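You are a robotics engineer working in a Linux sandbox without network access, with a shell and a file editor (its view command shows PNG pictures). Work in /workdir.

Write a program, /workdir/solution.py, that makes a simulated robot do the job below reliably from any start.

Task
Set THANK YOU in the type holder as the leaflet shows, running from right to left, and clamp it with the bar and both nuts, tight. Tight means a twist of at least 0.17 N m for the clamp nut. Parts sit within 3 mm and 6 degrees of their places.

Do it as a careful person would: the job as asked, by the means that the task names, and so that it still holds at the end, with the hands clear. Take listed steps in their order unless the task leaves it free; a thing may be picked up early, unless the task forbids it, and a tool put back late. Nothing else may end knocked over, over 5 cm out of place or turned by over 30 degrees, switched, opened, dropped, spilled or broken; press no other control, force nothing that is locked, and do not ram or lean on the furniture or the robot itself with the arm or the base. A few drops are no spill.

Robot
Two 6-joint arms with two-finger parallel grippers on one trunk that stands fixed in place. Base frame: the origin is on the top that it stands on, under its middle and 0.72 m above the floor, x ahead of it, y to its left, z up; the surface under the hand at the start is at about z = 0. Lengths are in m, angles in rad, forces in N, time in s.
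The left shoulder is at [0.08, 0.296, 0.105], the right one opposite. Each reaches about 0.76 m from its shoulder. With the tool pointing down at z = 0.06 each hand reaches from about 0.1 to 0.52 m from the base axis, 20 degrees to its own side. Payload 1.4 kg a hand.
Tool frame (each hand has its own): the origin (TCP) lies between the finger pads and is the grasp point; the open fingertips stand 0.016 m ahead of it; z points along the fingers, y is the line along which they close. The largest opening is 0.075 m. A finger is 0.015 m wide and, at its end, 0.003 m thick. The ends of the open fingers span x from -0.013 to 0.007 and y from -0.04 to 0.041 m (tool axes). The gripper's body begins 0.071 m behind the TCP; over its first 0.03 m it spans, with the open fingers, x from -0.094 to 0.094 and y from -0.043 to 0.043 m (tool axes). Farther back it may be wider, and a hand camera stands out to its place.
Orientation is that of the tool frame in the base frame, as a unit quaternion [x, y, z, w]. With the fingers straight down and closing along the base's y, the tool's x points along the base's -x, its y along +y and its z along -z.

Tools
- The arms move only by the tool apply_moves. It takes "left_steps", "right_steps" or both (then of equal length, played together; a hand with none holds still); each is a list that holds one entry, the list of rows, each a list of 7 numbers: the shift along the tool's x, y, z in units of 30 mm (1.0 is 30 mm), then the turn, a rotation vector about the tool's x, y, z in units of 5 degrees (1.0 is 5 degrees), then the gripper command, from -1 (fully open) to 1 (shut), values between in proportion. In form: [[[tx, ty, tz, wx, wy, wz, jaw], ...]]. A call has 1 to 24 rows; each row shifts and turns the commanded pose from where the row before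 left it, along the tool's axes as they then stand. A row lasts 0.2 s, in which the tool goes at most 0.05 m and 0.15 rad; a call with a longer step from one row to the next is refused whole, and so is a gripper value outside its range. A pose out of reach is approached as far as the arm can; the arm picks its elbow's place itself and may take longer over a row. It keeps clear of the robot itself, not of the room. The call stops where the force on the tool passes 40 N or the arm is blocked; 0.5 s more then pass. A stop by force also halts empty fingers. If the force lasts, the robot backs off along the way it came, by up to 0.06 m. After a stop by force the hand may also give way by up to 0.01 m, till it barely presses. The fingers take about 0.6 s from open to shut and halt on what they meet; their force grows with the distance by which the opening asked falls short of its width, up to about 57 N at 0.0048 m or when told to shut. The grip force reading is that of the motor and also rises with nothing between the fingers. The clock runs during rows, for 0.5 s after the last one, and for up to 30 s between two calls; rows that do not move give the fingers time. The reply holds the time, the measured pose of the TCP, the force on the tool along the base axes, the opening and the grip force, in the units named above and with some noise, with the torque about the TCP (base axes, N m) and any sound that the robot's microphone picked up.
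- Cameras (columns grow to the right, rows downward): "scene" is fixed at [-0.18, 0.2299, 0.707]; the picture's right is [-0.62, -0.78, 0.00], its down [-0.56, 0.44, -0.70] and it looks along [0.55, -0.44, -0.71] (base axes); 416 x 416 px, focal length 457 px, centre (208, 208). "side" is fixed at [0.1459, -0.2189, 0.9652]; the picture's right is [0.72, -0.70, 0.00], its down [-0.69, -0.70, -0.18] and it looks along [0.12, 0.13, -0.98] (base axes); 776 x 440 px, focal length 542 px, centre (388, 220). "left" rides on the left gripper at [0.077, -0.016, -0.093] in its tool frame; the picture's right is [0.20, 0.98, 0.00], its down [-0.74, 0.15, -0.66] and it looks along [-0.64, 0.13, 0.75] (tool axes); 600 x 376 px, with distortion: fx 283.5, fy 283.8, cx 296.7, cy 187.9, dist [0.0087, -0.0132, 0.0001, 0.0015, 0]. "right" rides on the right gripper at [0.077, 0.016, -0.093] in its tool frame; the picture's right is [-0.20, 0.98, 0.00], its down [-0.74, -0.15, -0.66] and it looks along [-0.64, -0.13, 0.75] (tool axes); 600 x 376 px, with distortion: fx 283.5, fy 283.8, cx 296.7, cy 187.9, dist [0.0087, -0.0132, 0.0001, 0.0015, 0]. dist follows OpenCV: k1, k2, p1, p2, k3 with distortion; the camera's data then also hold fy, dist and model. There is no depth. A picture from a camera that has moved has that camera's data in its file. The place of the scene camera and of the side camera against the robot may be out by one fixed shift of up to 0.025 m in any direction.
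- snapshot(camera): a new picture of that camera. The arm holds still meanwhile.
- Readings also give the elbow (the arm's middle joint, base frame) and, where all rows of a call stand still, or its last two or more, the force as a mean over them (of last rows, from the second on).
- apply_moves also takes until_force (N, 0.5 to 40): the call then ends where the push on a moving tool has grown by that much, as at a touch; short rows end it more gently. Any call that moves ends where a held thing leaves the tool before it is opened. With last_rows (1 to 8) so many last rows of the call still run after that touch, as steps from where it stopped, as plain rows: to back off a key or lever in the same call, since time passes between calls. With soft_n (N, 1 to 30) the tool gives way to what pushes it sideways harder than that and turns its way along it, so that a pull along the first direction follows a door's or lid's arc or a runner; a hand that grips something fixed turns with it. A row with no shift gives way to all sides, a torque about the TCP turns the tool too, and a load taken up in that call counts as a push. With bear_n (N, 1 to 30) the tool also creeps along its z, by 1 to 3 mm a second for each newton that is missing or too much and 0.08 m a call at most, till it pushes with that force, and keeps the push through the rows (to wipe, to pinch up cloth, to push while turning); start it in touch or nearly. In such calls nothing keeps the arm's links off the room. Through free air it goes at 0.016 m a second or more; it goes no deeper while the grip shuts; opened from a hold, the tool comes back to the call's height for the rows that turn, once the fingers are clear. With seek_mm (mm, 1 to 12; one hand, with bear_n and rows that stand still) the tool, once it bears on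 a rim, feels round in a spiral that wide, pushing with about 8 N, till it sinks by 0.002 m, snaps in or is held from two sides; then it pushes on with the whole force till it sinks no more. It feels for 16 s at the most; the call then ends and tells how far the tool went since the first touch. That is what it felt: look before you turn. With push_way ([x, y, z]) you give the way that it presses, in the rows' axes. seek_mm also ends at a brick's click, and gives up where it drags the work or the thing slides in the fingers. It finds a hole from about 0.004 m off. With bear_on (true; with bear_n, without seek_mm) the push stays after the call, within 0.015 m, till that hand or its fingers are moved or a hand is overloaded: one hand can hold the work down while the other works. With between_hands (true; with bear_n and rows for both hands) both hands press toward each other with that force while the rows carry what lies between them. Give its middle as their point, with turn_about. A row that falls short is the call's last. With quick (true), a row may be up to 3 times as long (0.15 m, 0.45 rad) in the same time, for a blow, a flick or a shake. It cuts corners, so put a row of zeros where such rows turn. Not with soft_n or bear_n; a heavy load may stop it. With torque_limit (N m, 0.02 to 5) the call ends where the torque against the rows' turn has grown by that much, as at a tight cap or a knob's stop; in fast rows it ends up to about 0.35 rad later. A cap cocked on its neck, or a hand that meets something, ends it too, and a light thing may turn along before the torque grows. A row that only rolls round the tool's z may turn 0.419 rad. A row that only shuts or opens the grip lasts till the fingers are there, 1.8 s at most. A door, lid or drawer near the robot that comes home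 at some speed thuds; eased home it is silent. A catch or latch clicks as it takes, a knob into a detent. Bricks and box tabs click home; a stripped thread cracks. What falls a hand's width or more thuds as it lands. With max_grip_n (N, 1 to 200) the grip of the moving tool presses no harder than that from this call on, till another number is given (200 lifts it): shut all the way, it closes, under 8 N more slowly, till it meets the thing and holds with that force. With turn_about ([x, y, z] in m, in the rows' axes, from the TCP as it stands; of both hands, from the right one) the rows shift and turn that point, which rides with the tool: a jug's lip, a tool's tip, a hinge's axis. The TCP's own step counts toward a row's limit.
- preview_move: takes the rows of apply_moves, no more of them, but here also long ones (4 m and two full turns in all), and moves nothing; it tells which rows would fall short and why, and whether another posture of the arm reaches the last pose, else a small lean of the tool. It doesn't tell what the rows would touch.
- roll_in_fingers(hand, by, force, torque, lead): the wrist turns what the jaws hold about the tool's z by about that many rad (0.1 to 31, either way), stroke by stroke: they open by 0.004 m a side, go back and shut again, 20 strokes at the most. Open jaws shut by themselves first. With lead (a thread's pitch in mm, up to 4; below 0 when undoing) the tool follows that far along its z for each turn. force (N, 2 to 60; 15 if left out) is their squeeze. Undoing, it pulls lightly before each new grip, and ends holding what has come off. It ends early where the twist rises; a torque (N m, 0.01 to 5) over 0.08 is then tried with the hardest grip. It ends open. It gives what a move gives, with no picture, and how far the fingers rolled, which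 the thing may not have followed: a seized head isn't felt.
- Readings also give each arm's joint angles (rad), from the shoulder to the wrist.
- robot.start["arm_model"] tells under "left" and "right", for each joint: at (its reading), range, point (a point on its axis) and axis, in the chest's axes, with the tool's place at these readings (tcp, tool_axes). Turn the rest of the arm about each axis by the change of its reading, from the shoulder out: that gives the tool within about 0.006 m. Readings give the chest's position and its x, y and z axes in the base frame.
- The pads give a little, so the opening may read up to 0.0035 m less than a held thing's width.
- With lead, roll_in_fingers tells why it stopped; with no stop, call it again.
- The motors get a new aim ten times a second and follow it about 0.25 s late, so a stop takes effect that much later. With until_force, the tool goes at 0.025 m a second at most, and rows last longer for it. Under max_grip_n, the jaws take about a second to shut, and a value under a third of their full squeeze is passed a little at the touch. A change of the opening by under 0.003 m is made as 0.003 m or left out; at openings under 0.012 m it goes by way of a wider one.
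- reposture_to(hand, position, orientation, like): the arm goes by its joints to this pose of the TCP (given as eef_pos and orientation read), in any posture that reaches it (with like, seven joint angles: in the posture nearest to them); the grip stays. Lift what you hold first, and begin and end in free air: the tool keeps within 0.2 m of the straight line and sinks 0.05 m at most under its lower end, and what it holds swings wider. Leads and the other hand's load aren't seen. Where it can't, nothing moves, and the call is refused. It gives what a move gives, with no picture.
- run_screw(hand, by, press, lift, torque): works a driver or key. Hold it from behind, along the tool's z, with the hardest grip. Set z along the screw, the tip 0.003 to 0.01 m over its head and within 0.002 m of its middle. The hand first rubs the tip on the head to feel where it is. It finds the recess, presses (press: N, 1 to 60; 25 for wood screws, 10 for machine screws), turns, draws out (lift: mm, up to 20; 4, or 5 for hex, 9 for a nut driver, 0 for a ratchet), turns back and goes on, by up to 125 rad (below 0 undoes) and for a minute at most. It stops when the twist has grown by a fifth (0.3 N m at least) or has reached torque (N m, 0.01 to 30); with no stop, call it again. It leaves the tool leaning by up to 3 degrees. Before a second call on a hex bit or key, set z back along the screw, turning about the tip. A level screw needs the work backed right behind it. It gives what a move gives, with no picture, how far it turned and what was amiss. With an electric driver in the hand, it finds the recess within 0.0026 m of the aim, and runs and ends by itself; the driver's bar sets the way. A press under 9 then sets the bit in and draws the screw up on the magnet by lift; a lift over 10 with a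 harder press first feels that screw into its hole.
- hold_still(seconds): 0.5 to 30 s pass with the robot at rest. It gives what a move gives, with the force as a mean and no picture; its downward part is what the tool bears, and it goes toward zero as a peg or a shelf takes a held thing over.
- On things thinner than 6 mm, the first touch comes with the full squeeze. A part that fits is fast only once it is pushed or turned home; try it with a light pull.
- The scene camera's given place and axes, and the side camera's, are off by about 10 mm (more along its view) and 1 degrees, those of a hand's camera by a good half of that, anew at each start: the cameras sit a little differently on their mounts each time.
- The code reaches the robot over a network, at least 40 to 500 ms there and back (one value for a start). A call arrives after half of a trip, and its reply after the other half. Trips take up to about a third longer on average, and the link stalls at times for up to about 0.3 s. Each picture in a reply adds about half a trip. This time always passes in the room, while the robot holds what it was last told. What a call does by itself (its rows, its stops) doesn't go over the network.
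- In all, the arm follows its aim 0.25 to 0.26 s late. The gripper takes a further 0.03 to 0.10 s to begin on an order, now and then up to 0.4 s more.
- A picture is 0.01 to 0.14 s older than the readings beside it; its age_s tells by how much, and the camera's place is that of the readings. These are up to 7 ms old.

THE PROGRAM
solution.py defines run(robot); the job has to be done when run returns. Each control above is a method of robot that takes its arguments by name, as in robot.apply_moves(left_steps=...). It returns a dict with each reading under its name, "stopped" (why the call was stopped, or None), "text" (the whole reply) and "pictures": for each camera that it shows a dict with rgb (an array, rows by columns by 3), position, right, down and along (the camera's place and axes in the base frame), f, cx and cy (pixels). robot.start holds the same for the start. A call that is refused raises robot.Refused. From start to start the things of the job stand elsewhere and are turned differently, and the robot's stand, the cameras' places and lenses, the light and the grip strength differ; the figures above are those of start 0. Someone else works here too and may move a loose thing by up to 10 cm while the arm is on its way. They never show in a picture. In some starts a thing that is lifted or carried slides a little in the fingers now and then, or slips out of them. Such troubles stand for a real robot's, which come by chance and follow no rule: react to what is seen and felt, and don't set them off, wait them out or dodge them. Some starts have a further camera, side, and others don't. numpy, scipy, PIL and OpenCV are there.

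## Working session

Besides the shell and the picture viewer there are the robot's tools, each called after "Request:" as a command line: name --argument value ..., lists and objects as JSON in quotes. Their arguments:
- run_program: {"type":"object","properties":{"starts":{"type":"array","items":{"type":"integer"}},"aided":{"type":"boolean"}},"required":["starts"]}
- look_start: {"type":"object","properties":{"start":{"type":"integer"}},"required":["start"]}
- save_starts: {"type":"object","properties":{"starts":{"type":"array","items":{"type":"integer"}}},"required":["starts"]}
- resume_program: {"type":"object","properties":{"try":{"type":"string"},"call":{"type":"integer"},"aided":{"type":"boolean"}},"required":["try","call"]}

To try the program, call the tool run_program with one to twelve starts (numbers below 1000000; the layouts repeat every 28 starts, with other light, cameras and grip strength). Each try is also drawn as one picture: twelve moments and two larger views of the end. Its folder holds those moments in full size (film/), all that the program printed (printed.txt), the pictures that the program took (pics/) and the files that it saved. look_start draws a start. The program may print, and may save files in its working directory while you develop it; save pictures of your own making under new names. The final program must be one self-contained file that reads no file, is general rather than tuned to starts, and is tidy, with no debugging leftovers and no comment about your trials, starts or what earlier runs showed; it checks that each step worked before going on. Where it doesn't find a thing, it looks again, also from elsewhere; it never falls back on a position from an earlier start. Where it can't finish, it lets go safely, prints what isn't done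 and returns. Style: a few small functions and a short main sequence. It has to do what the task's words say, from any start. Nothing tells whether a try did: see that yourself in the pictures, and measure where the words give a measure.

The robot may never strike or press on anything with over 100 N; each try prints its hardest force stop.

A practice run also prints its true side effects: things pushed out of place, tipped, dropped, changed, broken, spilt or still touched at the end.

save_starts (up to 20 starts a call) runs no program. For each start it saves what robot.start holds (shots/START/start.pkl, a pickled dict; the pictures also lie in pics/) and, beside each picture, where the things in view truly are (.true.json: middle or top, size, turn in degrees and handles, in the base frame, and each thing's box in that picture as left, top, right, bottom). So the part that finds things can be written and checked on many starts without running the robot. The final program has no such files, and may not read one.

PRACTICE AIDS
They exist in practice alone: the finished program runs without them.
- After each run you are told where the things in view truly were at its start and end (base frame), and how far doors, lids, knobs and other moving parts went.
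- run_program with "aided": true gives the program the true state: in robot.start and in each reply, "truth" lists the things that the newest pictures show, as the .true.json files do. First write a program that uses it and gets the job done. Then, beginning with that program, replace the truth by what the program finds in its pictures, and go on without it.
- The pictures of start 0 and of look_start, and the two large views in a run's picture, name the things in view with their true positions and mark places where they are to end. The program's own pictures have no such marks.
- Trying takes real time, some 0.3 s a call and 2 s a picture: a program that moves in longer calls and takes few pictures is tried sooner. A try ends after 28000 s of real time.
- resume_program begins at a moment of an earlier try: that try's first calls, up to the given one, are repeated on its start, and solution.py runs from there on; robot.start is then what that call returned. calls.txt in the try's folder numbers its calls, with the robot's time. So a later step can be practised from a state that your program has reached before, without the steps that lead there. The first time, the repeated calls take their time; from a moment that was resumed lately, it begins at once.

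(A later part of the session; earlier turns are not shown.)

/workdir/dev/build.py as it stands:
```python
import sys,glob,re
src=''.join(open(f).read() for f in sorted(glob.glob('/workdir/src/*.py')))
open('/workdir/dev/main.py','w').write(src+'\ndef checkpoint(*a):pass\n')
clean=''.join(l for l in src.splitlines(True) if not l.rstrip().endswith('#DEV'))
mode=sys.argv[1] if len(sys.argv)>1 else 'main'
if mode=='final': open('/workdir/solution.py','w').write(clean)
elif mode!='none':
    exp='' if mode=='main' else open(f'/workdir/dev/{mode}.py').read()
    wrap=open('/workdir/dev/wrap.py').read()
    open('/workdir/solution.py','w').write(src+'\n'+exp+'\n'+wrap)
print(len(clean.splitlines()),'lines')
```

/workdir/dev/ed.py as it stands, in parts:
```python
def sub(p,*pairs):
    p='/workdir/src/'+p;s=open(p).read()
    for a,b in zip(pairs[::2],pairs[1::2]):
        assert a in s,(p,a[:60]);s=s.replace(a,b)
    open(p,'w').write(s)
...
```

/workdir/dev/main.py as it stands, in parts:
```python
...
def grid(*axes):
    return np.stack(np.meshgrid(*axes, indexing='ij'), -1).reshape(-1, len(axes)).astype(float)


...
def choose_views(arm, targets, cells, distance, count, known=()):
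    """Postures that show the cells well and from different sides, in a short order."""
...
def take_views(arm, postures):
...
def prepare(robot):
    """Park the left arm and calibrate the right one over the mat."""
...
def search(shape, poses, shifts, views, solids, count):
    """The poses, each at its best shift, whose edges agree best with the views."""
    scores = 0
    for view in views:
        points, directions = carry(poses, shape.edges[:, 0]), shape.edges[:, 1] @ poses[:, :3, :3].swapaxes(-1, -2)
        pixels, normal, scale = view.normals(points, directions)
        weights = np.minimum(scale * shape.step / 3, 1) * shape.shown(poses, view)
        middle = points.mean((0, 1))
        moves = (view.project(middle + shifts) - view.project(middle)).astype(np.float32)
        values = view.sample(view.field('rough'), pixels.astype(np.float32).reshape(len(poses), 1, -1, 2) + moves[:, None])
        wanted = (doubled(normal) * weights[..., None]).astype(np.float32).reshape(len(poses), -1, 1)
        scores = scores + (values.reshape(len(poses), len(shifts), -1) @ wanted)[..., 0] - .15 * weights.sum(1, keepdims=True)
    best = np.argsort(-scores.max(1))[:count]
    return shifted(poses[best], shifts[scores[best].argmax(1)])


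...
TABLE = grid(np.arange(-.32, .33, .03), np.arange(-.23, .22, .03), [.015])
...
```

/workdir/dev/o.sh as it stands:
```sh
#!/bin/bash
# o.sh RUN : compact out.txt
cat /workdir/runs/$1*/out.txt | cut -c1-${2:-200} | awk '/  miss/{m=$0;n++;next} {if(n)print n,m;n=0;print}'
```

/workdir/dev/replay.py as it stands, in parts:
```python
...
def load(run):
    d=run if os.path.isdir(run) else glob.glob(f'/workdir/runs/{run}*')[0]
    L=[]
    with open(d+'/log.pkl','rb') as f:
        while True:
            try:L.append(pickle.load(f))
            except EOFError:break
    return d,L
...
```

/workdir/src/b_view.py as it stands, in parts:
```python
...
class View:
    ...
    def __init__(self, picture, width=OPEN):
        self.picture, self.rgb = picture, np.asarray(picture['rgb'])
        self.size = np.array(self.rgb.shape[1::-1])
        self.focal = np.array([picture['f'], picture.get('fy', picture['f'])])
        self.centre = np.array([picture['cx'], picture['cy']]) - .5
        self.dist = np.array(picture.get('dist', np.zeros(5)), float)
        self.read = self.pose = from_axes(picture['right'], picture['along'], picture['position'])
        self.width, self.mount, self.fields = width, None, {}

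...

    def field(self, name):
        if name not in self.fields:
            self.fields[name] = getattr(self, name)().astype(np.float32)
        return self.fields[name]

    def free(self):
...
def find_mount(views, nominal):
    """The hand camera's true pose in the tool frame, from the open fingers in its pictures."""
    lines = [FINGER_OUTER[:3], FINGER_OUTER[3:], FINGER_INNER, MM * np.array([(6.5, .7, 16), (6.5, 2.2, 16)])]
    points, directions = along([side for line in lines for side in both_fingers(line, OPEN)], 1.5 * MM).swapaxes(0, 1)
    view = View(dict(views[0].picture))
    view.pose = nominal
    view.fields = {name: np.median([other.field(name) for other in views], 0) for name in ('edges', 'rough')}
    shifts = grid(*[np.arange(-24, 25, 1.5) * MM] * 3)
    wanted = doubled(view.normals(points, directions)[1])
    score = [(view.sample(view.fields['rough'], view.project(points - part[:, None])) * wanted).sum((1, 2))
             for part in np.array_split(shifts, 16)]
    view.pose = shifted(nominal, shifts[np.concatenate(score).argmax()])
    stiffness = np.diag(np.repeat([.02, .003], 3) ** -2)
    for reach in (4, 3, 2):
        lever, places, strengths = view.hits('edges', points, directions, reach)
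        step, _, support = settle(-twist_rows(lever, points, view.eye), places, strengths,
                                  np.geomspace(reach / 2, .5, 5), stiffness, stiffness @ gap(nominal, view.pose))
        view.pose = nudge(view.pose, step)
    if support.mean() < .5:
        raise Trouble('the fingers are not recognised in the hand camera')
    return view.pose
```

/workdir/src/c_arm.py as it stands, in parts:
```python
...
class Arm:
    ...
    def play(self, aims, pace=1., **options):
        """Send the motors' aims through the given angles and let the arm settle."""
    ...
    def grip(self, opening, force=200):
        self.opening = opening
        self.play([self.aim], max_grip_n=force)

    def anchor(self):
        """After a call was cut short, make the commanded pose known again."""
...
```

```bash
cd /workdir && dev/o.sh 026 460 | head -42
```

```text
[0] 0.0329
[1] [{'name': 'clamp nut', 'centre': [0.37, -0.202, 0.038], 'size': [0.024, 0.024, 0.008], 'yaw': -69.0, 'tilt': 0, 'foot_top_z': [0.034, 0.042]}]
5 [9]   miss [ 0.62 -0.07  0.85 -0.13  0.32  0.03]
[11] gripped 0.0227 58.6 [-0.23 -0.03  0.07] [-7.2 -2.5 -1.3]
[13] tight [-0.06  0.01  0.24] 1.088619810748564 1.8498045768874207 [-4.7 -0.2 -0.1] [-0.23  0.16  0.   -0.    0.   -0.85] [-69.0] []
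[15] tight [0.06 0.1  0.24] 2.5783100780887045 2.128043059824737 [-1.4 -0.6  0.9] [ 0.56 -0.16  0.02 -0.    0.   -2.69] [-71.0] []
[17] tight [-0.12 -0.04  0.26] 4.297183463481174 2.177741198568967 [-4.8 -0.6 -0.1] [ 0.36  0.11  0.03 -0.01  0.   -4.58] [-72.0] []
[19] tight [-0.05 -0.1   0.3 ] 6.073352628386726 2.1709789725642374 [-4.2 -1.4  0.3] [ 0.43  0.29  0.05 -0.01  0.   -6.58] [-72.0] []
[21] tight [ 0.   -0.09  0.29] 7.677634454753032 2.337132776759136 [-6.5 -1.  -0.7] [ 0.35  0.57  0.06 -0.02  0.   -8.36] [-73.0] []
[23] tight [-0.02 -0.03  0.31] 9.281916281119337 2.5045082310827116 [-1.6 -0.6  0. ] [  0.88   0.58   0.07  -0.02  -0.   -10.25] [-74.0] []
[25] tight [ 0.06 -0.01  0.37] 10.771606548459477 2.7878905212588974 [-1.2 -0.2  0.8] [  0.62   1.01   0.08  -0.03  -0.   -11.85] [-76.0] []
[27] tight [-0.01 -0.1   0.39] 12.60507149287811 2.729107003598104 [-0.1 -0.7  0.8] [  1.01   1.1    0.05  -0.06   0.01 -13.97] [-77.0] []
[29] tight [ 0.11 -0.07  0.43] 14.209353319244416 2.901310038003258 [-0.5 -0.1  1.5] [  1.33   1.35   0.06  -0.06   0.01 -15.81] [-78.0] []
[31] tight [ 0.   -0.09  0.47] 15.584452027558394 3.3046950669747215 [-1.1 -0.3 -0.1] [  1.38   1.45   0.11  -0.12   0.03 -17.36] [-80.0] []
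[33] tight [ 0.05 -0.09  0.5 ] 17.188733853924695 3.4810883275454403 [0.  0.6 1.3] [  1.75   1.75   0.13  -0.12   0.03 -19.19] [-81.0] []
[35] tight [-0.01 -0.1   0.5 ] 19.022198798343332 3.4306900626075896 [1.  0.4 1.4] [  1.5    1.95   0.22  -0.24   0.06 -21.2 ] [-82.0] []
[37] tight [ 0.07 -0.07  0.52] 20.51188906568347 3.7266525873095957 [1.6 0.6 2.9] [  1.58   1.52  -0.13  -0.4    0.12 -22.91] [-83.0] []
[39] tight [ 0.1  -0.14  0.54] 22.001579333023614 4.02539354058456 [ 3.5 -0.3  2.6] [  1.79   1.97  -0.12  -0.41   0.12 -24.58] [-84.0] []
[41] tight [ 0.07 -0.04  0.54] 24.006931615981493 3.811455065820082 [3.7 0.  1.9] [  2.17   2.06  -0.03  -0.53   0.15 -26.87] [-85.0] []
[43] tight [0.12 0.01 0.48] 25.89769233991321 3.7152925620250525 [6.4 1.5 4.3] [  2.01   1.7   -0.47  -0.7    0.19 -28.99] [-85.0] []
[45] tight [ 0.14 -0.04  0.46] 27.67386150481876 3.737095493634686 [ 5.7 -0.2  5. ] [  1.97   2.    -0.38  -0.82   0.21 -30.94] [-85.0] []
[47] tight [ 0.17 -0.11  0.45] 29.679213787776643 3.5332922469117953 [ 2.9 -0.5  3.2] [  2.22   1.12  -0.29  -0.88   0.22 -33.29] [-85.0] []
[49] tight [ 0.17 -0.09  0.4 ] 31.684566070734526 3.3332704122632753 [6.4 0.1 5.3] [  2.34   1.86   0.12  -0.84   0.19 -35.46] [-85.0] []
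[51] tight [ 0.13 -0.06  0.34] 33.91910147174473 2.908042815898408 [7.1 0.3 5. ] [  2.27   1.88   0.12  -0.8    0.17 -37.93] [-86.0] []
[53] tight [ 0.16 -0.07  0.31] 35.92445375470262 2.716174841124092 [ 4.7 -0.6  3.6] [  2.05   1.92  -0.09  -0.93   0.18 -40.11] [-86.0] []
[55] tight [0.03 0.05 0.35] 37.47143980155584 2.9870488383393994 [6.7 1.4 4.1] [  2.08   1.24  -0.17  -0.82   0.15 -41.88] [-86.0] []
[57] tight [ 0.08 -0.11  0.46] 38.67465117133057 3.6062754728211273 [ 3.6 -0.2  2.8] [  2.68   1.63  -0.17  -0.83   0.15 -43.26] [-86.0] []
[59] tight [ 0.15 -0.1   0.55] 39.99245410013146 4.115691723462951 [5.8 0.4 4.1] [  2.72   1.82  -0.28  -0.9    0.15 -44.69] [-86.0] []
[64] [{'name': 'clamp nut', 'centre': [0.37, -0.202, 0.038], 'size': [0.024, 0.024, 0.008], 'yaw': -86.0, 'tilt': 0, 'foot_top_z': [0.034, 0.042]}]
```

```bash
cd /workdir && python3 - <<'EOF'
import sys;sys.path.insert(0,'dev')
from replay import *
for run in ('024_start7','015_start7'):
  d,L=load(run);k=0
  A=[e for e in L if e[0] in('apply_moves','reposture_to') and isinstance(e[2],dict)]
  for a,b in zip(A,A[1:]):
    if a[2]['right_grip_force']>5 and b[2]['right_grip_force']<2 and k<7:
        k+=1
        print(run,np.array(a[2]['right_ft_force']),np.array(a[2]['right_wrist_torque']),'->',np.array(b[2]['right_ft_force']),np.array(b[2]['right_wrist_torque']),(np.array(b[2]['right_joint angles'])-a[2]['right_joint angles'])*57.3,round(b[2]['time_s']-a[2]['time_s'],1))
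EOF
```

```text
024_start7 [-1.1 -0.6  4.5] [-0.14  0.07  0.01] -> [-0.6 -1.   3.1] [-0.14  0.04  0.02] [ 0.    1.09  0.    0.    0.   -0.23  0.  ] 1.6
024_start7 [ 5.4 -0.7  0.6] [ 0.   -0.15  0.09] -> [-1.   0.2 -0.4] [-0.03  0.02  0.02] [ 0.    0.11  0.   -0.11  0.    0.06  0.  ] 2.1
024_start7 [6.4 0.5 1.1] [-0.02 -0.13  0.13] -> [-0.3 -0.1 -0.6] [0.01 0.   0.01] [-0.11  0.11  0.   -0.11  0.11 -0.06  0.  ] 2.2
024_start7 [ 5.  -0.7  0.5] [ 0.01 -0.14  0.06] -> [0.  0.5 0.3] [0.03 0.02 0.  ] [-0.11  0.11  0.   -0.11  0.11  0.    0.  ] 2.1
024_start7 [5.7 1.7 1.4] [ 0.01 -0.08  0.09] -> [ 0.3  0.  -0.8] [0.01 0.03 0.01] [-0.11  0.11  0.   -0.11  0.11 -0.11 -0.06] 2.2
024_start7 [ 6.4 -1.1  0.9] [-0.01 -0.15  0.11] -> [-0.3  0.3  0.1] [0.03 0.01 0.03] [-0.11  0.    0.   -0.11  0.11  0.11  0.  ] 2.0
024_start7 [6.2 2.4 2. ] [-0.09  0.02  0.14] -> [ 0.7 -0.6  0.4] [-0.01  0.   -0.04] [-0.06  0.11  0.    0.    0.   -0.06 -0.11] 2.1
015_start7 [-2.1 -5.4 -0.8] [0.04 0.11 0.06] -> [-2.1 -5.  -0.2] [0.06 0.05 0.07] [0.   0.   0.   0.   0.   0.23 0.11] 1.5
```

```bash
cd /workdir
cd dev && cat ed.py && python3 - <<'EOF'
from ed import *
sub('c_arm.py','''        self.opening = opening
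        self.play([self.aim], max_grip_n=force)
''','''        """Work the fingers. The arm may relax meanwhile, so its commanded pose is not known afterwards."""
        self.anchor()
        self.opening = opening
        with contextlib.suppress(Trouble):
            self.play([self.aim], max_grip_n=force)
        self.aim, self.adrift = self.joints, True
''')
EOF
grep -n "arm.play\|\.aim" ../src/[d-i]*.py
```

```text
def sub(p,*pairs):
    p='/workdir/src/'+p;s=open(p).read()
    for a,b in zip(pairs[::2],pairs[1::2]):
        assert a in s,(p,a[:60]);s=s.replace(a,b)
    open(p,'w').write(s)
def cut(p,a,b,new=''):
    p='/workdir/src/'+p;s=open(p).read();i=s.index(a);j=s.index(b,i) if b else len(s)
    open(p,'w').write(s[:i]+new+s[j:])
```

```bash
cd /workdir && df -h . | tail -1; du -sh runs; for d in runs/012_*; do echo $d $(stat -c '%w %y' $d/out.txt | cut -c12-19,48-55) $(ls $d/pics | wc -l); done; free -m; cat dev/exp2.py | head -30
```

```text
/dev/vda        252G  2.4G   79G   3% /
850M	runs
runs/012_start12 21:26:1621:27:36 52
runs/012_start13 21:26:1721:27:43 52
runs/012_start15 21:26:1621:27:46 52
runs/012_start23 21:26:3621:28:06 52
runs/012_start26 21:26:3521:28:14 52
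runs/012_start27 21:26:1721:27:56 52
runs/012_start4 21:26:3621:28:00 52
runs/012_start5 21:26:3521:27:58 52
               total        used        free      shared  buff/cache   available
Mem:            3984         331        3675          13         201        3653
Swap:              0           0           0
def run(robot):
    arm,views=prepare(robot)
    print(len(views),arm.state.reshape(5,6)[:2].ravel()*1000)
    t=_time.process_time()
    ps=choose_views(arm,grid(np.linspace(-.27,.27,7),np.linspace(-.17,.17,5),[.015]),grid(np.arange(-.32,.33,.03),np.arange(-.23,.22,.03),[.015]),.21,16,views)
    print('plan',_time.process_time()-t)
    for p in ps:
        try:travel(arm,p)
        except Trouble as e:print('CUT',e,arm.reply['text'][-400:-200])
        short=[k for k in arm.reply if 'reach' in k];v=look(arm);views.append(v)
        print(v.tool[:3,3]*1000,gap(v.tool,arm.tool_at(p))*1000,round(v.support,2),short)
    _pk.dump(([v.pose for v in views],arm.mount,arm.state,arm.base),open('poses.pkl','wb'))
```

```bash
cd /workdir/dev && python3 - <<'EOF'
from ed import *
sub('b_view.py','self.width, self.mount, self.fields = width, None, {}','self.width, self.mount = width, None',
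'''    def field(self, name):
        if name not in self.fields:
            self.fields[name] = getattr(self, name)().astype(np.float32)
        return self.fields[name]
''','''    @functools.lru_cache(maxsize=24)
    def field(self, name):
        return getattr(self, name)().astype(np.float32)
''',
"view.fields = {name: np.median([other.field(name) for other in views], 0) for name in ('edges', 'rough')}",
"view.field = {name: np.median([other.field(name) for other in views], 0) for name in ('edges', 'rough')}.get",
"view.fields['rough']","view.field('rough')")
EOF
cat > exp2.py <<'EOF'
def run(robot):
    arm,views=prepare(robot)
    views+=take_views(arm,choose_views(arm,grid(np.linspace(-.27,.27,7),np.linspace(-.17,.17,5),[.015]),TABLE,.21,16,views))
    _pk.dump(([v.pose for v in views],arm.mount,arm.state,arm.base),open('poses.pkl','wb'))
    import resource
    print(len(views),np.sort([v.support for v in views[6:]])[:4],resource.getrusage(resource.RUSAGE_SELF).ru_maxrss//1000)
EOF
cd .. && python3 dev/build.py exp2
```

```text
1332 lines
```

Request:
run_program --starts '[1,3,6,8,9,10,14,16,17]'

```text
start 1: the program ran to its end; ended at 97 s after 67 calls; force stops 0; side effects: none; picture: runs/027_start1/film.png
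truly, at the start (base frame, m): type holder middle [0.311, -0.113, 0.025], turned -45.0 degrees; blank spacer middle [0.077, -0.079, 0.01], turned -131.0 degrees; letter t type middle [0.504, -0.268, 0.02], turned -111.0 degrees; letter h type middle [0.203, 0.019, 0.02], turned -45.0 degrees; letter a type middle [0.39, -0.251, 0.02], turned 118.0 degrees; letter n type middle [0.496, -0.186, 0.02], turned 0.0 degrees; letter k type middle [0.168, 0.055, 0.02], turned -45.0 degrees; blank spacer middle [0.268, 0.189, 0.013], turned -16.0 degrees; letter y type middle [0.437, -0.299, 0.02], turned -45.0 degrees; letter o type middle [0.161, -0.023, 0.02], turned -45.0 degrees; letter u type middle [0.259, 0.027, 0.02], turned 53.0 degrees; blank spacer middle [0.561, -0.242, 0.018], turned -42.0 degrees; clamp bar middle [0.396, -0.028, 0.024], turned -45.0 degrees; clamp nut middle [0.279, 0.112, 0.012], turned -45.0 degrees; clamp nut middle [0.484, -0.135, 0.012], turned -1.0 degrees; foil type project board middle [0.343, -0.081, 0.009], turned -45.0 degrees
truly, at the end (base frame, m): type holder middle [0.311, -0.113, 0.025], turned -45.0 degrees; blank spacer middle [0.077, -0.079, 0.01], turned -131.0 degrees; letter t type middle [0.504, -0.268, 0.02], turned -111.0 degrees; letter h type middle [0.203, 0.019, 0.02], turned -45.0 degrees; letter a type middle [0.39, -0.251, 0.02], turned 118.0 degrees; letter n type middle [0.496, -0.186, 0.02], turned 0.0 degrees; letter k type middle [0.168, 0.055, 0.02], turned -45.0 degrees; blank spacer middle [0.268, 0.189, 0.013], turned -16.0 degrees; letter y type middle [0.437, -0.299, 0.02], turned -45.0 degrees; letter o type middle [0.161, -0.023, 0.02], turned -45.0 degrees; letter u type middle [0.259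, 0.027, 0.02], turned 53.0 degrees; blank spacer middle [0.561, -0.242, 0.018], turned -42.0 degrees; clamp bar middle [0.396, -0.028, 0.024], turned -45.0 degrees; clamp nut middle [0.279, 0.112, 0.012], turned -45.0 degrees; clamp nut middle [0.484, -0.135, 0.012], turned -1.0 degrees; foil type project board middle [0.343, -0.081, 0.009], turned -45.0 degrees
real 79 cpu 6 | [67] 22 [0.65 0.66 0.67 0.68] 249

start 3: the program ran to its end; ended at 102 s after 64 calls; force stops 0; side effects: none; picture: runs/027_start3/film.png
truly, at the start (base frame, m): type holder middle [0.311, -0.113, 0.025], turned -45.0 degrees; blank spacer middle [0.139, -0.081, 0.005], turned 29.0 degrees; letter t type middle [0.567, -0.258, 0.015], turned 56.0 degrees; letter h type middle [0.195, 0.002, 0.02], turned 107.0 degrees; letter a type middle [0.4, -0.24, 0.02], turned -2.0 degrees; letter n type middle [0.47, -0.157, 0.02], turned 64.0 degrees; letter k type middle [0.168, 0.055, 0.02], turned -45.0 degrees; blank spacer middle [0.21, 0.097, 0.018], turned -45.0 degrees; letter y type middle [0.465, -0.375, 0.012], turned -148.0 degrees; letter o type middle [0.161, -0.023, 0.02], turned -45.0 degrees; letter u type middle [0.282, 0.028, 0.02], turned -50.0 degrees; blank spacer middle [0.563, -0.182, 0.018], turned 76.0 degrees; clamp bar middle [0.396, -0.028, 0.024], turned -45.0 degrees; clamp nut middle [0.332, 0.125, 0.004], turned 46.0 degrees; clamp nut middle [0.499, -0.08, 0.012], turned 159.0 degrees; foil type project board middle [0.343, -0.081, 0.009], turned -45.0 degrees
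truly, at the end (base frame, m): type holder middle [0.311, -0.113, 0.025], turned -45.0 degrees; blank spacer middle [0.139, -0.081, 0.005], turned 29.0 degrees; letter t type middle [0.567, -0.258, 0.015], turned 56.0 degrees; letter h type middle [0.195, 0.002, 0.02], turned 107.0 degrees; letter a type middle [0.4, -0.24, 0.02], turned -2.0 degrees; letter n type middle [0.47, -0.157, 0.02], turned 64.0 degrees; letter k type middle [0.168, 0.055, 0.02], turned -45.0 degrees; blank spacer middle [0.21, 0.097, 0.018], turned -45.0 degrees; letter y type middle [0.465, -0.375, 0.012], turned -148.0 degrees; letter o type middle [0.161, -0.023, 0.02], turned -45.0 degrees; letter u type middle [0.27, 0.113, 0.02], turned -44.0 degrees; blank spacer middle [0.563, -0.182, 0.018], turned 76.0 degrees; clamp bar middle [0.396, -0.028, 0.024], turned -45.0 degrees; clamp nut middle [0.332, 0.125, 0.004], turned 46.0 degrees; clamp nut middle [0.499, -0.08, 0.012], turned 159.0 degrees; foil type project board middle [0.343, -0.081, 0.009], turned -45.0 degrees
real 81 cpu 6 | [64] 22 [0.58 0.6  0.61 0.62] 250

start 6: the program ran to its end; ended at 107 s after 66 calls; force stops 0; side effects: none; picture: runs/027_start6/film.png
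truly, at the start (base frame, m): type holder middle [0.311, -0.184, 0.025], turned -45.0 degrees; blank spacer middle [0.113, -0.111, 0.01], turned 29.0 degrees; letter t type middle [0.478, -0.389, 0.02], turned -78.0 degrees; letter h type middle [0.21, -0.072, 0.02], turned 91.0 degrees; letter a type middle [0.401, -0.334, 0.02], turned -45.0 degrees; letter n type middle [0.465, -0.236, 0.02], turned 115.0 degrees; letter k type middle [0.168, -0.016, 0.02], turned -45.0 degrees; blank spacer middle [0.21, 0.027, 0.018], turned -45.0 degrees; letter y type middle [0.433, -0.399, 0.02], turned -33.0 degrees; letter o type middle [0.161, -0.094, 0.02], turned -45.0 degrees; letter u type middle [0.281, -0.062, 0.02], turned -21.0 degrees; blank spacer middle [0.546, -0.303, 0.018], turned 62.0 degrees; clamp bar middle [0.396, -0.099, 0.024], turned -45.0 degrees; clamp nut middle [0.279, 0.042, 0.012], turned -45.0 degrees; clamp nut middle [0.545, -0.18, 0.012], turned -161.0 degrees; foil type project board middle [0.343, -0.152, 0.009], turned -45.0 degrees
truly, at the end (base frame, m): type holder middle [0.311, -0.184, 0.025], turned -45.0 degrees; blank spacer middle [0.113, -0.111, 0.01], turned 29.0 degrees; letter t type middle [0.478, -0.389, 0.02], turned -78.0 degrees; letter h type middle [0.21, -0.072, 0.02], turned 91.0 degrees; letter a type middle [0.401, -0.334, 0.02], turned -45.0 degrees; letter n type middle [0.465, -0.236, 0.02], turned 115.0 degrees; letter k type middle [0.168, -0.016, 0.02], turned -45.0 degrees; blank spacer middle [0.21, 0.027, 0.018], turned -45.0 degrees; letter y type middle [0.433, -0.399, 0.02], turned -33.0 degrees; letter o type middle [0.161, -0.094, 0.02], turned -45.0 degrees; letter u type middle [0.281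, -0.062, 0.02], turned -21.0 degrees; blank spacer middle [0.546, -0.303, 0.018], turned 62.0 degrees; clamp bar middle [0.396, -0.099, 0.024], turned -45.0 degrees; clamp nut middle [0.279, 0.042, 0.012], turned -45.0 degrees; clamp nut middle [0.545, -0.18, 0.012], turned -161.0 degrees; foil type leaflet middle [0.573, -0.01, 0.133], turned -45.0 degrees
real 80 cpu 6 | [66] 22 [0.59 0.59 0.61 0.66] 249

start 8: the program ran to its end; ended at 3 s after 2 calls; force stops 0; side effects: none; picture: runs/027_start8/film.png
truly, at the start (base frame, m): type holder middle [0.311, -0.113, 0.025], turned -45.0 degrees; blank spacer middle [0.101, -0.129, 0.01], turned -128.0 degrees; letter t type middle [0.506, -0.257, 0.02], turned 37.0 degrees; letter h type middle [0.203, 0.019, 0.02], turned -45.0 degrees; letter a type middle [0.39, -0.287, 0.02], turned -30.0 degrees; letter n type middle [0.491, -0.192, 0.02], turned 166.0 degrees; letter k type middle [0.168, 0.055, 0.02], turned -45.0 degrees; blank spacer middle [0.278, 0.205, 0.01], turned 7.0 degrees; letter y type middle [0.437, -0.299, 0.02], turned -45.0 degrees; letter o type middle [0.18, -0.026, 0.02], turned -18.0 degrees; letter u type middle [0.271, 0.047, 0.02], turned 64.0 degrees; blank spacer middle [0.478, -0.325, 0.018], turned -173.0 degrees; clamp bar middle [0.439, 0.002, 0.014], turned -52.0 degrees; clamp nut middle [0.279, 0.112, 0.012], turned -45.0 degrees; clamp nut middle [0.535, -0.174, 0.012], turned 77.0 degrees; foil type project board middle [0.343, -0.081, 0.009], turned -45.0 degrees
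truly, at the end (base frame, m): type holder middle [0.311, -0.113, 0.025], turned -45.0 degrees; blank spacer middle [0.101, -0.129, 0.01], turned -128.0 degrees; letter t type middle [0.506, -0.257, 0.02], turned 37.0 degrees; letter h type middle [0.203, 0.019, 0.02], turned -45.0 degrees; letter a type middle [0.39, -0.287, 0.02], turned -30.0 degrees; letter n type middle [0.491, -0.192, 0.02], turned 166.0 degrees; letter k type middle [0.168, 0.055, 0.02], turned -45.0 degrees; blank spacer middle [0.278, 0.205, 0.01], turned 7.0 degrees; letter y type middle [0.437, -0.299, 0.02], turned -45.0 degrees; letter o type middle [0.18, -0.026, 0.02], turned -18.0 degrees; letter u type middle [0.271, 0.047, 0.02], turned 64.0 degrees; blank spacer middle [0.478, -0.325, 0.018], turned -173.0 degrees; clamp bar middle [0.439, 0.002, 0.014], turned -52.0 degrees; clamp nut middle [0.279, 0.112, 0.012], turned -45.0 degrees; clamp nut middle [0.535, -0.174, 0.012], turned 77.0 degrees; foil type project board middle [0.343, -0.081, 0.009], turned -45.0 degrees
(lg)
         ~~~~^^^^
  File "solution.py", line 1343, in run
    arm,views=prepare(robot)
              ~~~~~~~^^^^^^^
  File "solution.py", line 729, in prepare
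    idle.swing(idle.chain.inverse(shifted(down(80 * DEG), [.1, .5, .14]))[0])
    ~~~~~~~~~~^^^^^^^^^^^^^^^^^^^^^^^^^^^^^^^^^^^^^^^^^^^^^^^^^^^^^^^^^^^^^^^
  File "solution.py", line 533, in swing
    self.play(aims, **options)
    ~~~~~~~~~^^^^^^^^^^^^^^^^^
  File "solution.py", line 500, in play
    raise Trouble(cut)
<run_path>.Trouble: stopped in row 5 (left hand): the arm was blocked; the commanded pose is now the measured one
real 2 cpu 1 | <run_path>.Trouble: stopped in row 5 (left hand): the arm was blocked; the commanded pose is now the measured one

start 9: the program ran to its end; ended at 96 s after 65 calls; force stops 0; side effects: none; picture: runs/027_start9/film.png
truly, at the start (base frame, m): type holder middle [0.311, -0.113, 0.025], turned -45.0 degrees; blank spacer middle [0.078, -0.071, 0.01], turned 95.0 degrees; letter t type middle [0.503, -0.273, 0.02], turned -16.0 degrees; letter h type middle [0.203, 0.019, 0.02], turned -45.0 degrees; letter a type middle [0.401, -0.263, 0.02], turned -45.0 degrees; letter n type middle [0.479, -0.204, 0.02], turned -170.0 degrees; letter k type middle [0.168, 0.055, 0.02], turned -45.0 degrees; blank spacer middle [0.261, 0.202, 0.005], turned 139.0 degrees; letter y type middle [0.457, -0.343, 0.02], turned 34.0 degrees; letter o type middle [0.161, -0.023, 0.02], turned -45.0 degrees; letter u type middle [0.246, 0.032, 0.02], turned 33.0 degrees; blank spacer middle [0.487, -0.311, 0.018], turned -48.0 degrees; clamp bar middle [0.396, -0.028, 0.024], turned -45.0 degrees; clamp nut middle [0.296, 0.096, 0.012], turned -152.0 degrees; clamp nut middle [0.494, -0.08, 0.012], turned -94.0 degrees; foil type project board middle [0.343, -0.081, 0.009], turned -45.0 degrees
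truly, at the end (base frame, m): type holder middle [0.311, -0.113, 0.025], turned -45.0 degrees; blank spacer middle [0.078, -0.071, 0.01], turned 95.0 degrees; letter t type middle [0.503, -0.273, 0.02], turned -16.0 degrees; letter h type middle [0.203, 0.019, 0.02], turned -45.0 degrees; letter a type middle [0.401, -0.263, 0.02], turned -45.0 degrees; letter n type middle [0.479, -0.204, 0.02], turned -170.0 degrees; letter k type middle [0.168, 0.055, 0.02], turned -45.0 degrees; blank spacer middle [0.261, 0.202, 0.005], turned 139.0 degrees; letter y type middle [0.457, -0.343, 0.02], turned 34.0 degrees; letter o type middle [0.161, -0.023, 0.02], turned -45.0 degrees; letter u type middle [0.246, 0.032, 0.02], turned 33.0 degrees; blank spacer middle [0.487, -0.311, 0.018], turned -48.0 degrees; clamp bar middle [0.396, -0.028, 0.024], turned -45.0 degrees; clamp nut middle [0.296, 0.096, 0.012], turned -152.0 degrees; clamp nut middle [0.494, -0.08, 0.012], turned -94.0 degrees; foil type project board middle [0.343, -0.081, 0.009], turned -45.0 degrees
real 78 cpu 6 | [65] 22 [0.63 0.69 0.72 0.72] 249

start 10: the program ran to its end; ended at 102 s after 65 calls; force stops 0; side effects: none; picture: runs/027_start10/film.png
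truly, at the start (base frame, m): type holder middle [0.311, -0.113, 0.025], turned -45.0 degrees; blank spacer middle [0.153, -0.085, 0.014], turned -61.0 degrees; letter t type middle [0.479, -0.256, 0.02], turned -45.0 degrees; letter h type middle [0.203, 0.019, 0.02], turned -45.0 degrees; letter a type middle [0.401, -0.263, 0.02], turned -45.0 degrees; letter n type middle [0.468, -0.218, 0.02], turned 154.0 degrees; letter k type middle [0.168, 0.055, 0.02], turned -45.0 degrees; blank spacer middle [0.235, 0.226, 0.01], turned 88.0 degrees; letter y type middle [0.437, -0.299, 0.02], turned -45.0 degrees; letter o type middle [0.15, -0.032, 0.02], turned -45.0 degrees; letter u type middle [0.262, 0.054, 0.02], turned -88.0 degrees; blank spacer middle [0.571, -0.212, 0.018], turned -162.0 degrees; clamp bar middle [0.396, -0.028, 0.024], turned -45.0 degrees; clamp nut middle [0.279, 0.112, 0.012], turned -45.0 degrees; clamp nut middle [0.569, -0.125, 0.01], turned -8.0 degrees; foil type project board middle [0.343, -0.081, 0.009], turned -45.0 degrees
truly, at the end (base frame, m): type holder middle [0.311, -0.113, 0.025], turned -45.0 degrees; blank spacer middle [0.153, -0.085, 0.014], turned -61.0 degrees; letter t type middle [0.479, -0.256, 0.02], turned -45.0 degrees; letter h type middle [0.203, 0.019, 0.02], turned -45.0 degrees; letter a type middle [0.401, -0.263, 0.02], turned -45.0 degrees; letter n type middle [0.468, -0.218, 0.02], turned 154.0 degrees; letter k type middle [0.168, 0.055, 0.02], turned -45.0 degrees; blank spacer middle [0.235, 0.226, 0.01], turned 88.0 degrees; letter y type middle [0.437, -0.299, 0.02], turned -45.0 degrees; letter o type middle [0.15, -0.032, 0.02], turned -45.0 degrees; letter u type middle [0.262,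 0.054, 0.02], turned -88.0 degrees; blank spacer middle [0.571, -0.212, 0.018], turned -162.0 degrees; clamp bar middle [0.396, -0.028, 0.024], turned -45.0 degrees; clamp nut middle [0.279, 0.112, 0.012], turned -45.0 degrees; clamp nut middle [0.569, -0.125, 0.01], turned -8.0 degrees; foil type project board middle [0.343, -0.081, 0.009], turned -45.0 degrees
real 80 cpu 6 | [65] 20 [0.6  0.61 0.62 0.65] 249

start 14: the program ran to its end; ended at 113 s after 66 calls; force stops 0; side effects: none; picture: runs/027_start14/film.png
truly, at the start (base frame, m): type holder middle [0.346, -0.148, 0.025], turned -45.0 degrees; blank spacer middle [0.14, -0.085, 0.005], turned 160.0 degrees; letter t type middle [0.567, -0.302, 0.02], turned -119.0 degrees; letter h type middle [0.246, -0.021, 0.02], turned -159.0 degrees; letter a type middle [0.419, -0.302, 0.02], turned 115.0 degrees; letter n type middle [0.484, -0.188, 0.02], turned 28.0 degrees; letter k type middle [0.203, 0.019, 0.02], turned -45.0 degrees; blank spacer middle [0.246, 0.062, 0.018], turned -45.0 degrees; letter y type middle [0.446, -0.328, 0.02], turned -9.0 degrees; letter o type middle [0.196, -0.058, 0.02], turned -45.0 degrees; letter u type middle [0.303, -0.012, 0.02], turned 35.0 degrees; blank spacer middle [0.588, -0.268, 0.018], turned -67.0 degrees; clamp bar middle [0.431, -0.064, 0.024], turned -45.0 degrees; clamp nut middle [0.315, 0.077, 0.012], turned -45.0 degrees; clamp nut middle [0.578, -0.221, 0.012], turned -61.0 degrees; foil type project board middle [0.378, -0.117, 0.009], turned -45.0 degrees
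truly, at the end (base frame, m): type holder middle [0.346, -0.148, 0.025], turned -45.0 degrees; blank spacer middle [0.14, -0.085, 0.005], turned 160.0 degrees; letter t type middle [0.567, -0.302, 0.02], turned -119.0 degrees; letter h type middle [0.246, -0.021, 0.02], turned -159.0 degrees; letter a type middle [0.419, -0.302, 0.02], turned 115.0 degrees; letter n type middle [0.484, -0.188, 0.02], turned 28.0 degrees; letter k type middle [0.203, 0.019, 0.02], turned -45.0 degrees; blank spacer middle [0.246, 0.062, 0.018], turned -45.0 degrees; letter y type middle [0.446, -0.328, 0.02], turned -9.0 degrees; letter o type middle [0.196, -0.058, 0.02], turned -45.0 degrees; letter u type middle [0.303, -0.012, 0.02], turned 35.0 degrees; blank spacer middle [0.588, -0.268, 0.018], turned -67.0 degrees; clamp bar middle [0.431, -0.064, 0.024], turned -45.0 degrees; clamp nut middle [0.315, 0.077, 0.012], turned -45.0 degrees; clamp nut middle [0.578, -0.221, 0.012], turned -61.0 degrees; foil type project board middle [0.378, -0.117, 0.009], turned -45.0 degrees
real 86 cpu 6 | [66] 22 [0.63 0.65 0.66 0.68] 249

start 16: the program ran to its end; ended at 99 s after 65 calls; force stops 0; side effects: none; picture: runs/027_start16/film.png
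truly, at the start (base frame, m): type holder middle [0.311, -0.113, 0.025], turned -45.0 degrees; blank spacer middle [0.094, -0.179, 0.01], turned -112.0 degrees; letter t type middle [0.53, -0.293, 0.016], turned 24.0 degrees; letter h type middle [0.203, 0.019, 0.02], turned -45.0 degrees; letter a type middle [0.401, -0.263, 0.02], turned -45.0 degrees; letter n type middle [0.493, -0.206, 0.02], turned 9.0 degrees; letter k type middle [0.168, 0.055, 0.02], turned -45.0 degrees; blank spacer middle [0.29, 0.186, 0.01], turned 175.0 degrees; letter y type middle [0.437, -0.332, 0.02], turned -27.0 degrees; letter o type middle [0.161, -0.023, 0.02], turned -45.0 degrees; letter u type middle [0.246, 0.062, 0.02], turned -45.0 degrees; blank spacer middle [0.551, -0.241, 0.018], turned 122.0 degrees; clamp bar middle [0.396, -0.028, 0.024], turned -45.0 degrees; clamp nut middle [0.279, 0.112, 0.012], turned -45.0 degrees; clamp nut middle [0.498, -0.115, 0.012], turned 114.0 degrees; foil type project board middle [0.343, -0.081, 0.009], turned -45.0 degrees
truly, at the end (base frame, m): type holder middle [0.311, -0.113, 0.025], turned -45.0 degrees; blank spacer middle [0.094, -0.179, 0.01], turned -112.0 degrees; letter t type middle [0.53, -0.292, 0.016], turned 24.0 degrees; letter h type middle [0.203, 0.019, 0.02], turned -45.0 degrees; letter a type middle [0.401, -0.263, 0.02], turned -45.0 degrees; letter n type middle [0.447, -0.286, 0.02], turned 1.0 degrees; letter k type middle [0.168, 0.055, 0.02], turned -45.0 degrees; blank spacer middle [0.29, 0.186, 0.01], turned 175.0 degrees; letter y type middle [0.437, -0.332, 0.02], turned -27.0 degrees; letter o type middle [0.161, -0.023, 0.02], turned -45.0 degrees; letter u type middle [0.246, 0.062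, 0.02], turned -45.0 degrees; blank spacer middle [0.551, -0.241, 0.018], turned 122.0 degrees; clamp bar middle [0.396, -0.028, 0.024], turned -45.0 degrees; clamp nut middle [0.279, 0.112, 0.012], turned -45.0 degrees; clamp nut middle [0.498, -0.115, 0.012], turned 114.0 degrees; foil type project board middle [0.343, -0.081, 0.009], turned -45.0 degrees
real 77 cpu 6 | [65] 22 [0.55 0.56 0.6  0.61] 249

start 17: the program ran to its end; ended at 98 s after 63 calls; force stops 0; side effects: none; picture: runs/027_start17/film.png
truly, at the start (base frame, m): type holder middle [0.295, -0.095, 0.025], turned -45.0 degrees; blank spacer middle [0.109, 0.03, 0.018], turned -45.0 degrees; letter t type middle [0.573, -0.242, 0.012], turned 97.0 degrees; letter h type middle [0.187, 0.037, 0.02], turned -45.0 degrees; letter a type middle [0.389, -0.226, 0.02], turned 52.0 degrees; letter n type middle [0.48, -0.197, 0.02], turned -25.0 degrees; letter k type middle [0.152, 0.073, 0.02], turned -45.0 degrees; blank spacer middle [0.194, 0.115, 0.018], turned -45.0 degrees; letter y type middle [0.421, -0.28, 0.02], turned -45.0 degrees; letter o type middle [0.148, -0.031, 0.02], turned -155.0 degrees; letter u type middle [0.276, 0.047, 0.02], turned 47.0 degrees; blank spacer middle [0.54, -0.203, 0.018], turned -112.0 degrees; clamp bar middle [0.418, 0.057, 0.006], turned -47.0 degrees; clamp nut middle [0.263, 0.131, 0.012], turned -45.0 degrees; clamp nut middle [0.521, -0.126, 0.012], turned -45.0 degrees; foil type project board middle [0.327, -0.063, 0.009], turned -45.0 degrees
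truly, at the end (base frame, m): type holder middle [0.295, -0.095, 0.025], turned -45.0 degrees; blank spacer middle [0.109, 0.03, 0.018], turned -45.0 degrees; letter t type middle [0.573, -0.242, 0.012], turned 97.0 degrees; letter h type middle [0.187, 0.037, 0.02], turned -45.0 degrees; letter a type middle [0.389, -0.226, 0.02], turned 52.0 degrees; letter n type middle [0.48, -0.197, 0.02], turned -25.0 degrees; letter k type middle [0.152, 0.073, 0.02], turned -45.0 degrees; blank spacer middle [0.194, 0.115, 0.018], turned -45.0 degrees; letter y type middle [0.421, -0.28, 0.02], turned -45.0 degrees; letter o type middle [0.148, -0.031, 0.02], turned -155.0 degrees; letter u type middle [0.276, 0.047, 0.02], turned 47.0 degrees; blank spacer middle [0.54, -0.203, 0.018], turned -112.0 degrees; clamp bar middle [0.418, 0.057, 0.006], turned -47.0 degrees; clamp nut middle [0.263, 0.131, 0.012], turned -45.0 degrees; clamp nut middle [0.521, -0.126, 0.012], turned -45.0 degrees; foil type project board middle [0.327, -0.063, 0.009], turned -45.0 degrees
real 78 cpu 6 | [63] 21 [0.1  0.1  0.13 0.14] 249
```

```bash
cd /workdir; python3 - <<'EOF'
import sys;sys.path.insert(0,'dev')
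from replay import *
d,L=load('027_start8')
for e in L:
    r=e[2];print(e[0],{k:r[k] for k in r if k in('left_eef_pos','left_joint angles','left_ft_force','stopped','left_elbow')})
print(np.array(L[-1][1]['left_steps'][0]))
import pickle,glob
for s in sorted(int(p.split('/')[-1]) for p in glob.glob('shots/*')):
    S=pickle.load(open(f'shots/{s}/start.pkl','rb'));print(s,S['left_eef_pos'],S['left_joint angles'][0],S['right_eef_pos'],list(S['pictures']))
EOF
```

```text
start {'stopped': None, 'left_eef_pos': [0.2992, 0.2417, 0.1243], 'left_ft_force': [-0.7, 0.6, -1.0], 'left_joint angles': [0.194, 0.063, 0.0, 1.765, 1.314, 1.553, 0.188], 'left_elbow': [0.0961, 0.2929, 0.3691]}
reposture_to {'stopped': None, 'left_eef_pos': [0.2993, 0.2417, 0.1243], 'left_ft_force': [0.4, 0.1, -0.1], 'left_joint angles': [0.194, 0.063, 0.0, 1.765, 1.312, 1.553, 0.188], 'left_elbow': [0.0961, 0.2929, 0.3691]}
apply_moves {'stopped': 'stopped in row 5 (left hand): the arm was blocked; the commanded pose is now the measured one', 'left_eef_pos': [0.3012, 0.2924, 0.1296], 'left_ft_force': [-3.5, 0.2, -1.0], 'left_joint angles': [-0.007, 0.031, 0.0, 1.773, 1.323, 1.559, 0.164], 'left_elbow': [0.088, 0.3001, 0.3691]}
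[[ 0.22  0.22 -0.07 -0.2   0.08  0.04 -1.  ]
 [-0.03  1.16 -0.05 -0.   -0.   -1.46 -1.  ]
 [-0.    1.14 -0.05 -0.    0.   -1.46 -1.  ]
 [ 0.02  1.12 -0.05 -0.    0.   -1.46 -1.  ]
 [ 0.04  1.1  -0.04 -0.    0.01 -1.46 -1.  ]
 [ 0.06  1.09 -0.04 -0.    0.01 -1.46 -1.  ]
 [ 0.08  1.07 -0.04 -0.    0.01 -1.46 -1.  ]
 [ 0.11  1.05 -0.03 -0.    0.01 -1.46 -1.  ]
 [ 0.13  1.03 -0.03 -0.    0.02 -1.46 -1.  ]
 [ 0.15  1.01 -0.03 -0.    0.02 -1.46 -1.  ]
 [ 0.16  0.99 -0.02 -0.    0.02 -1.46 -1.  ]
 [ 0.18  0.97 -0.02 -0.    0.03 -1.46 -1.  ]
 [ 0.   -0.    0.    0.   -0.   -0.   -1.  ]
 [ 0.   -0.    0.    0.   -0.   -0.   -1.  ]
 [ 0.   -0.    0.    0.   -0.   -0.   -1.  ]]
0 [0.2982, 0.2426, 0.1259] 0.194 [0.3966, -0.2938, 0.1206] ['scene', 'right', 'left', 'side']
1 [0.293, 0.3725, 0.1151] -0.265 [0.3987, -0.294, 0.1207] ['scene', 'right', 'left', 'side']
2 [0.3973, 0.2938, 0.1156] 0.009 [0.3975, -0.2928, 0.1214] ['scene', 'right', 'left', 'side']
3 [0.2929, 0.3742, 0.1131] -0.271 [0.3982, -0.2931, 0.1212] ['scene', 'right', 'left', 'side']
4 [0.2982, 0.2429, 0.1273] 0.192 [0.3981, -0.2935, 0.1206] ['scene', 'right', 'left', 'side']
5 [0.2985, 0.2423, 0.126] 0.194 [0.3962, -0.2948, 0.1259] ['scene', 'right', 'left', 'side']
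6 [0.3968, 0.2932, 0.1119] 0.01 [0.3981, -0.2942, 0.1207] ['scene', 'right', 'left', 'side']
7 [0.3063, 0.2936, 0.1372] 0.012 [0.3986, -0.2937, 0.1211] ['scene', 'right', 'left', 'side']
8 [0.2992, 0.2417, 0.1243] 0.194 [0.3972, -0.2934, 0.1207] ['scene', 'right', 'left', 'side']
9 [0.3978, 0.2925, 0.1128] 0.012 [0.3977, -0.2937, 0.1212] ['scene', 'right', 'left', 'side']
10 [0.2992, 0.243, 0.1287] 0.19 [0.3977, -0.2933, 0.121] ['scene', 'right', 'left', 'side']
12 [0.2985, 0.2422, 0.1256] 0.195 [0.3994, -0.2934, 0.1211] ['scene', 'right', 'left', 'side']
13 [0.4011, 0.3025, 0.1238] -0.002 [0.3966, -0.2937, 0.1252] ['scene', 'right', 'left', 'side']
14 [0.2928, 0.373, 0.1432] -0.269 [0.3988, -0.2925, 0.1207] ['scene', 'right', 'left', 'side']
15 [0.3966, 0.2936, 0.1154] 0.009 [0.3978, -0.2923, 0.1233] ['scene', 'right', 'left', 'side']
16 [0.2977, 0.2425, 0.1178] 0.194 [0.3982, -0.2934, 0.1216] ['scene', 'right', 'left', 'side']
17 [0.2928, 0.3737, 0.117] -0.271 [0.3972, -0.2938, 0.1286] ['scene', 'right', 'left', 'side']
18 [0.2988, 0.2421, 0.144] 0.194 [0.3977, -0.2933, 0.1213] ['scene', 'right', 'left', 'side']
19 [0.2992, 0.2421, 0.1338] 0.195 [0.3982, -0.2929, 0.1208] ['scene', 'right', 'left', 'side']
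20 [0.2996, 0.2421, 0.1266] 0.195 [0.3976, -0.2937, 0.1214] ['scene', 'right', 'left', 'side']
21 [0.2983, 0.2424, 0.127] 0.195 [0.3975, -0.2932, 0.1209] ['scene', 'right', 'left', 'side']
22 [0.2985, 0.2426, 0.13] 0.194 [0.3982, -0.2937, 0.1201] ['scene', 'right', 'left', 'side']
23 [0.2931, 0.3733, 0.1134] -0.269 [0.3983, -0.2927, 0.121] ['scene', 'right', 'left', 'side']
24 [0.2985, 0.2432, 0.133] 0.192 [0.3991, -0.294, 0.1205] ['scene', 'right', 'left', 'side']
25 [0.2894, 0.3728, 0.114] -0.271 [0.3986, -0.2937, 0.1214] ['scene', 'right', 'left', 'side']
26 [0.2988, 0.2428, 0.1169] 0.194 [0.3978, -0.2925, 0.1203] ['scene', 'right', 'left', 'side']
27 [0.3971, 0.293, 0.1134] 0.012 [0.397, -0.2933, 0.1217] ['scene', 'right', 'left', 'side']
28 [0.2983, 0.2424, 0.1258] 0.194 [0.3969, -0.2938, 0.1208] ['scene', 'right', 'left', 'side']
29 [0.2926, 0.3723, 0.1153] -0.265 [0.3988, -0.2937, 0.1208] ['scene', 'right', 'left', 'side']
39 [0.2937, 0.3735, 0.1133] -0.267 [0.3981, -0.2928, 0.1215] ['scene', 'right', 'left', 'side']
```

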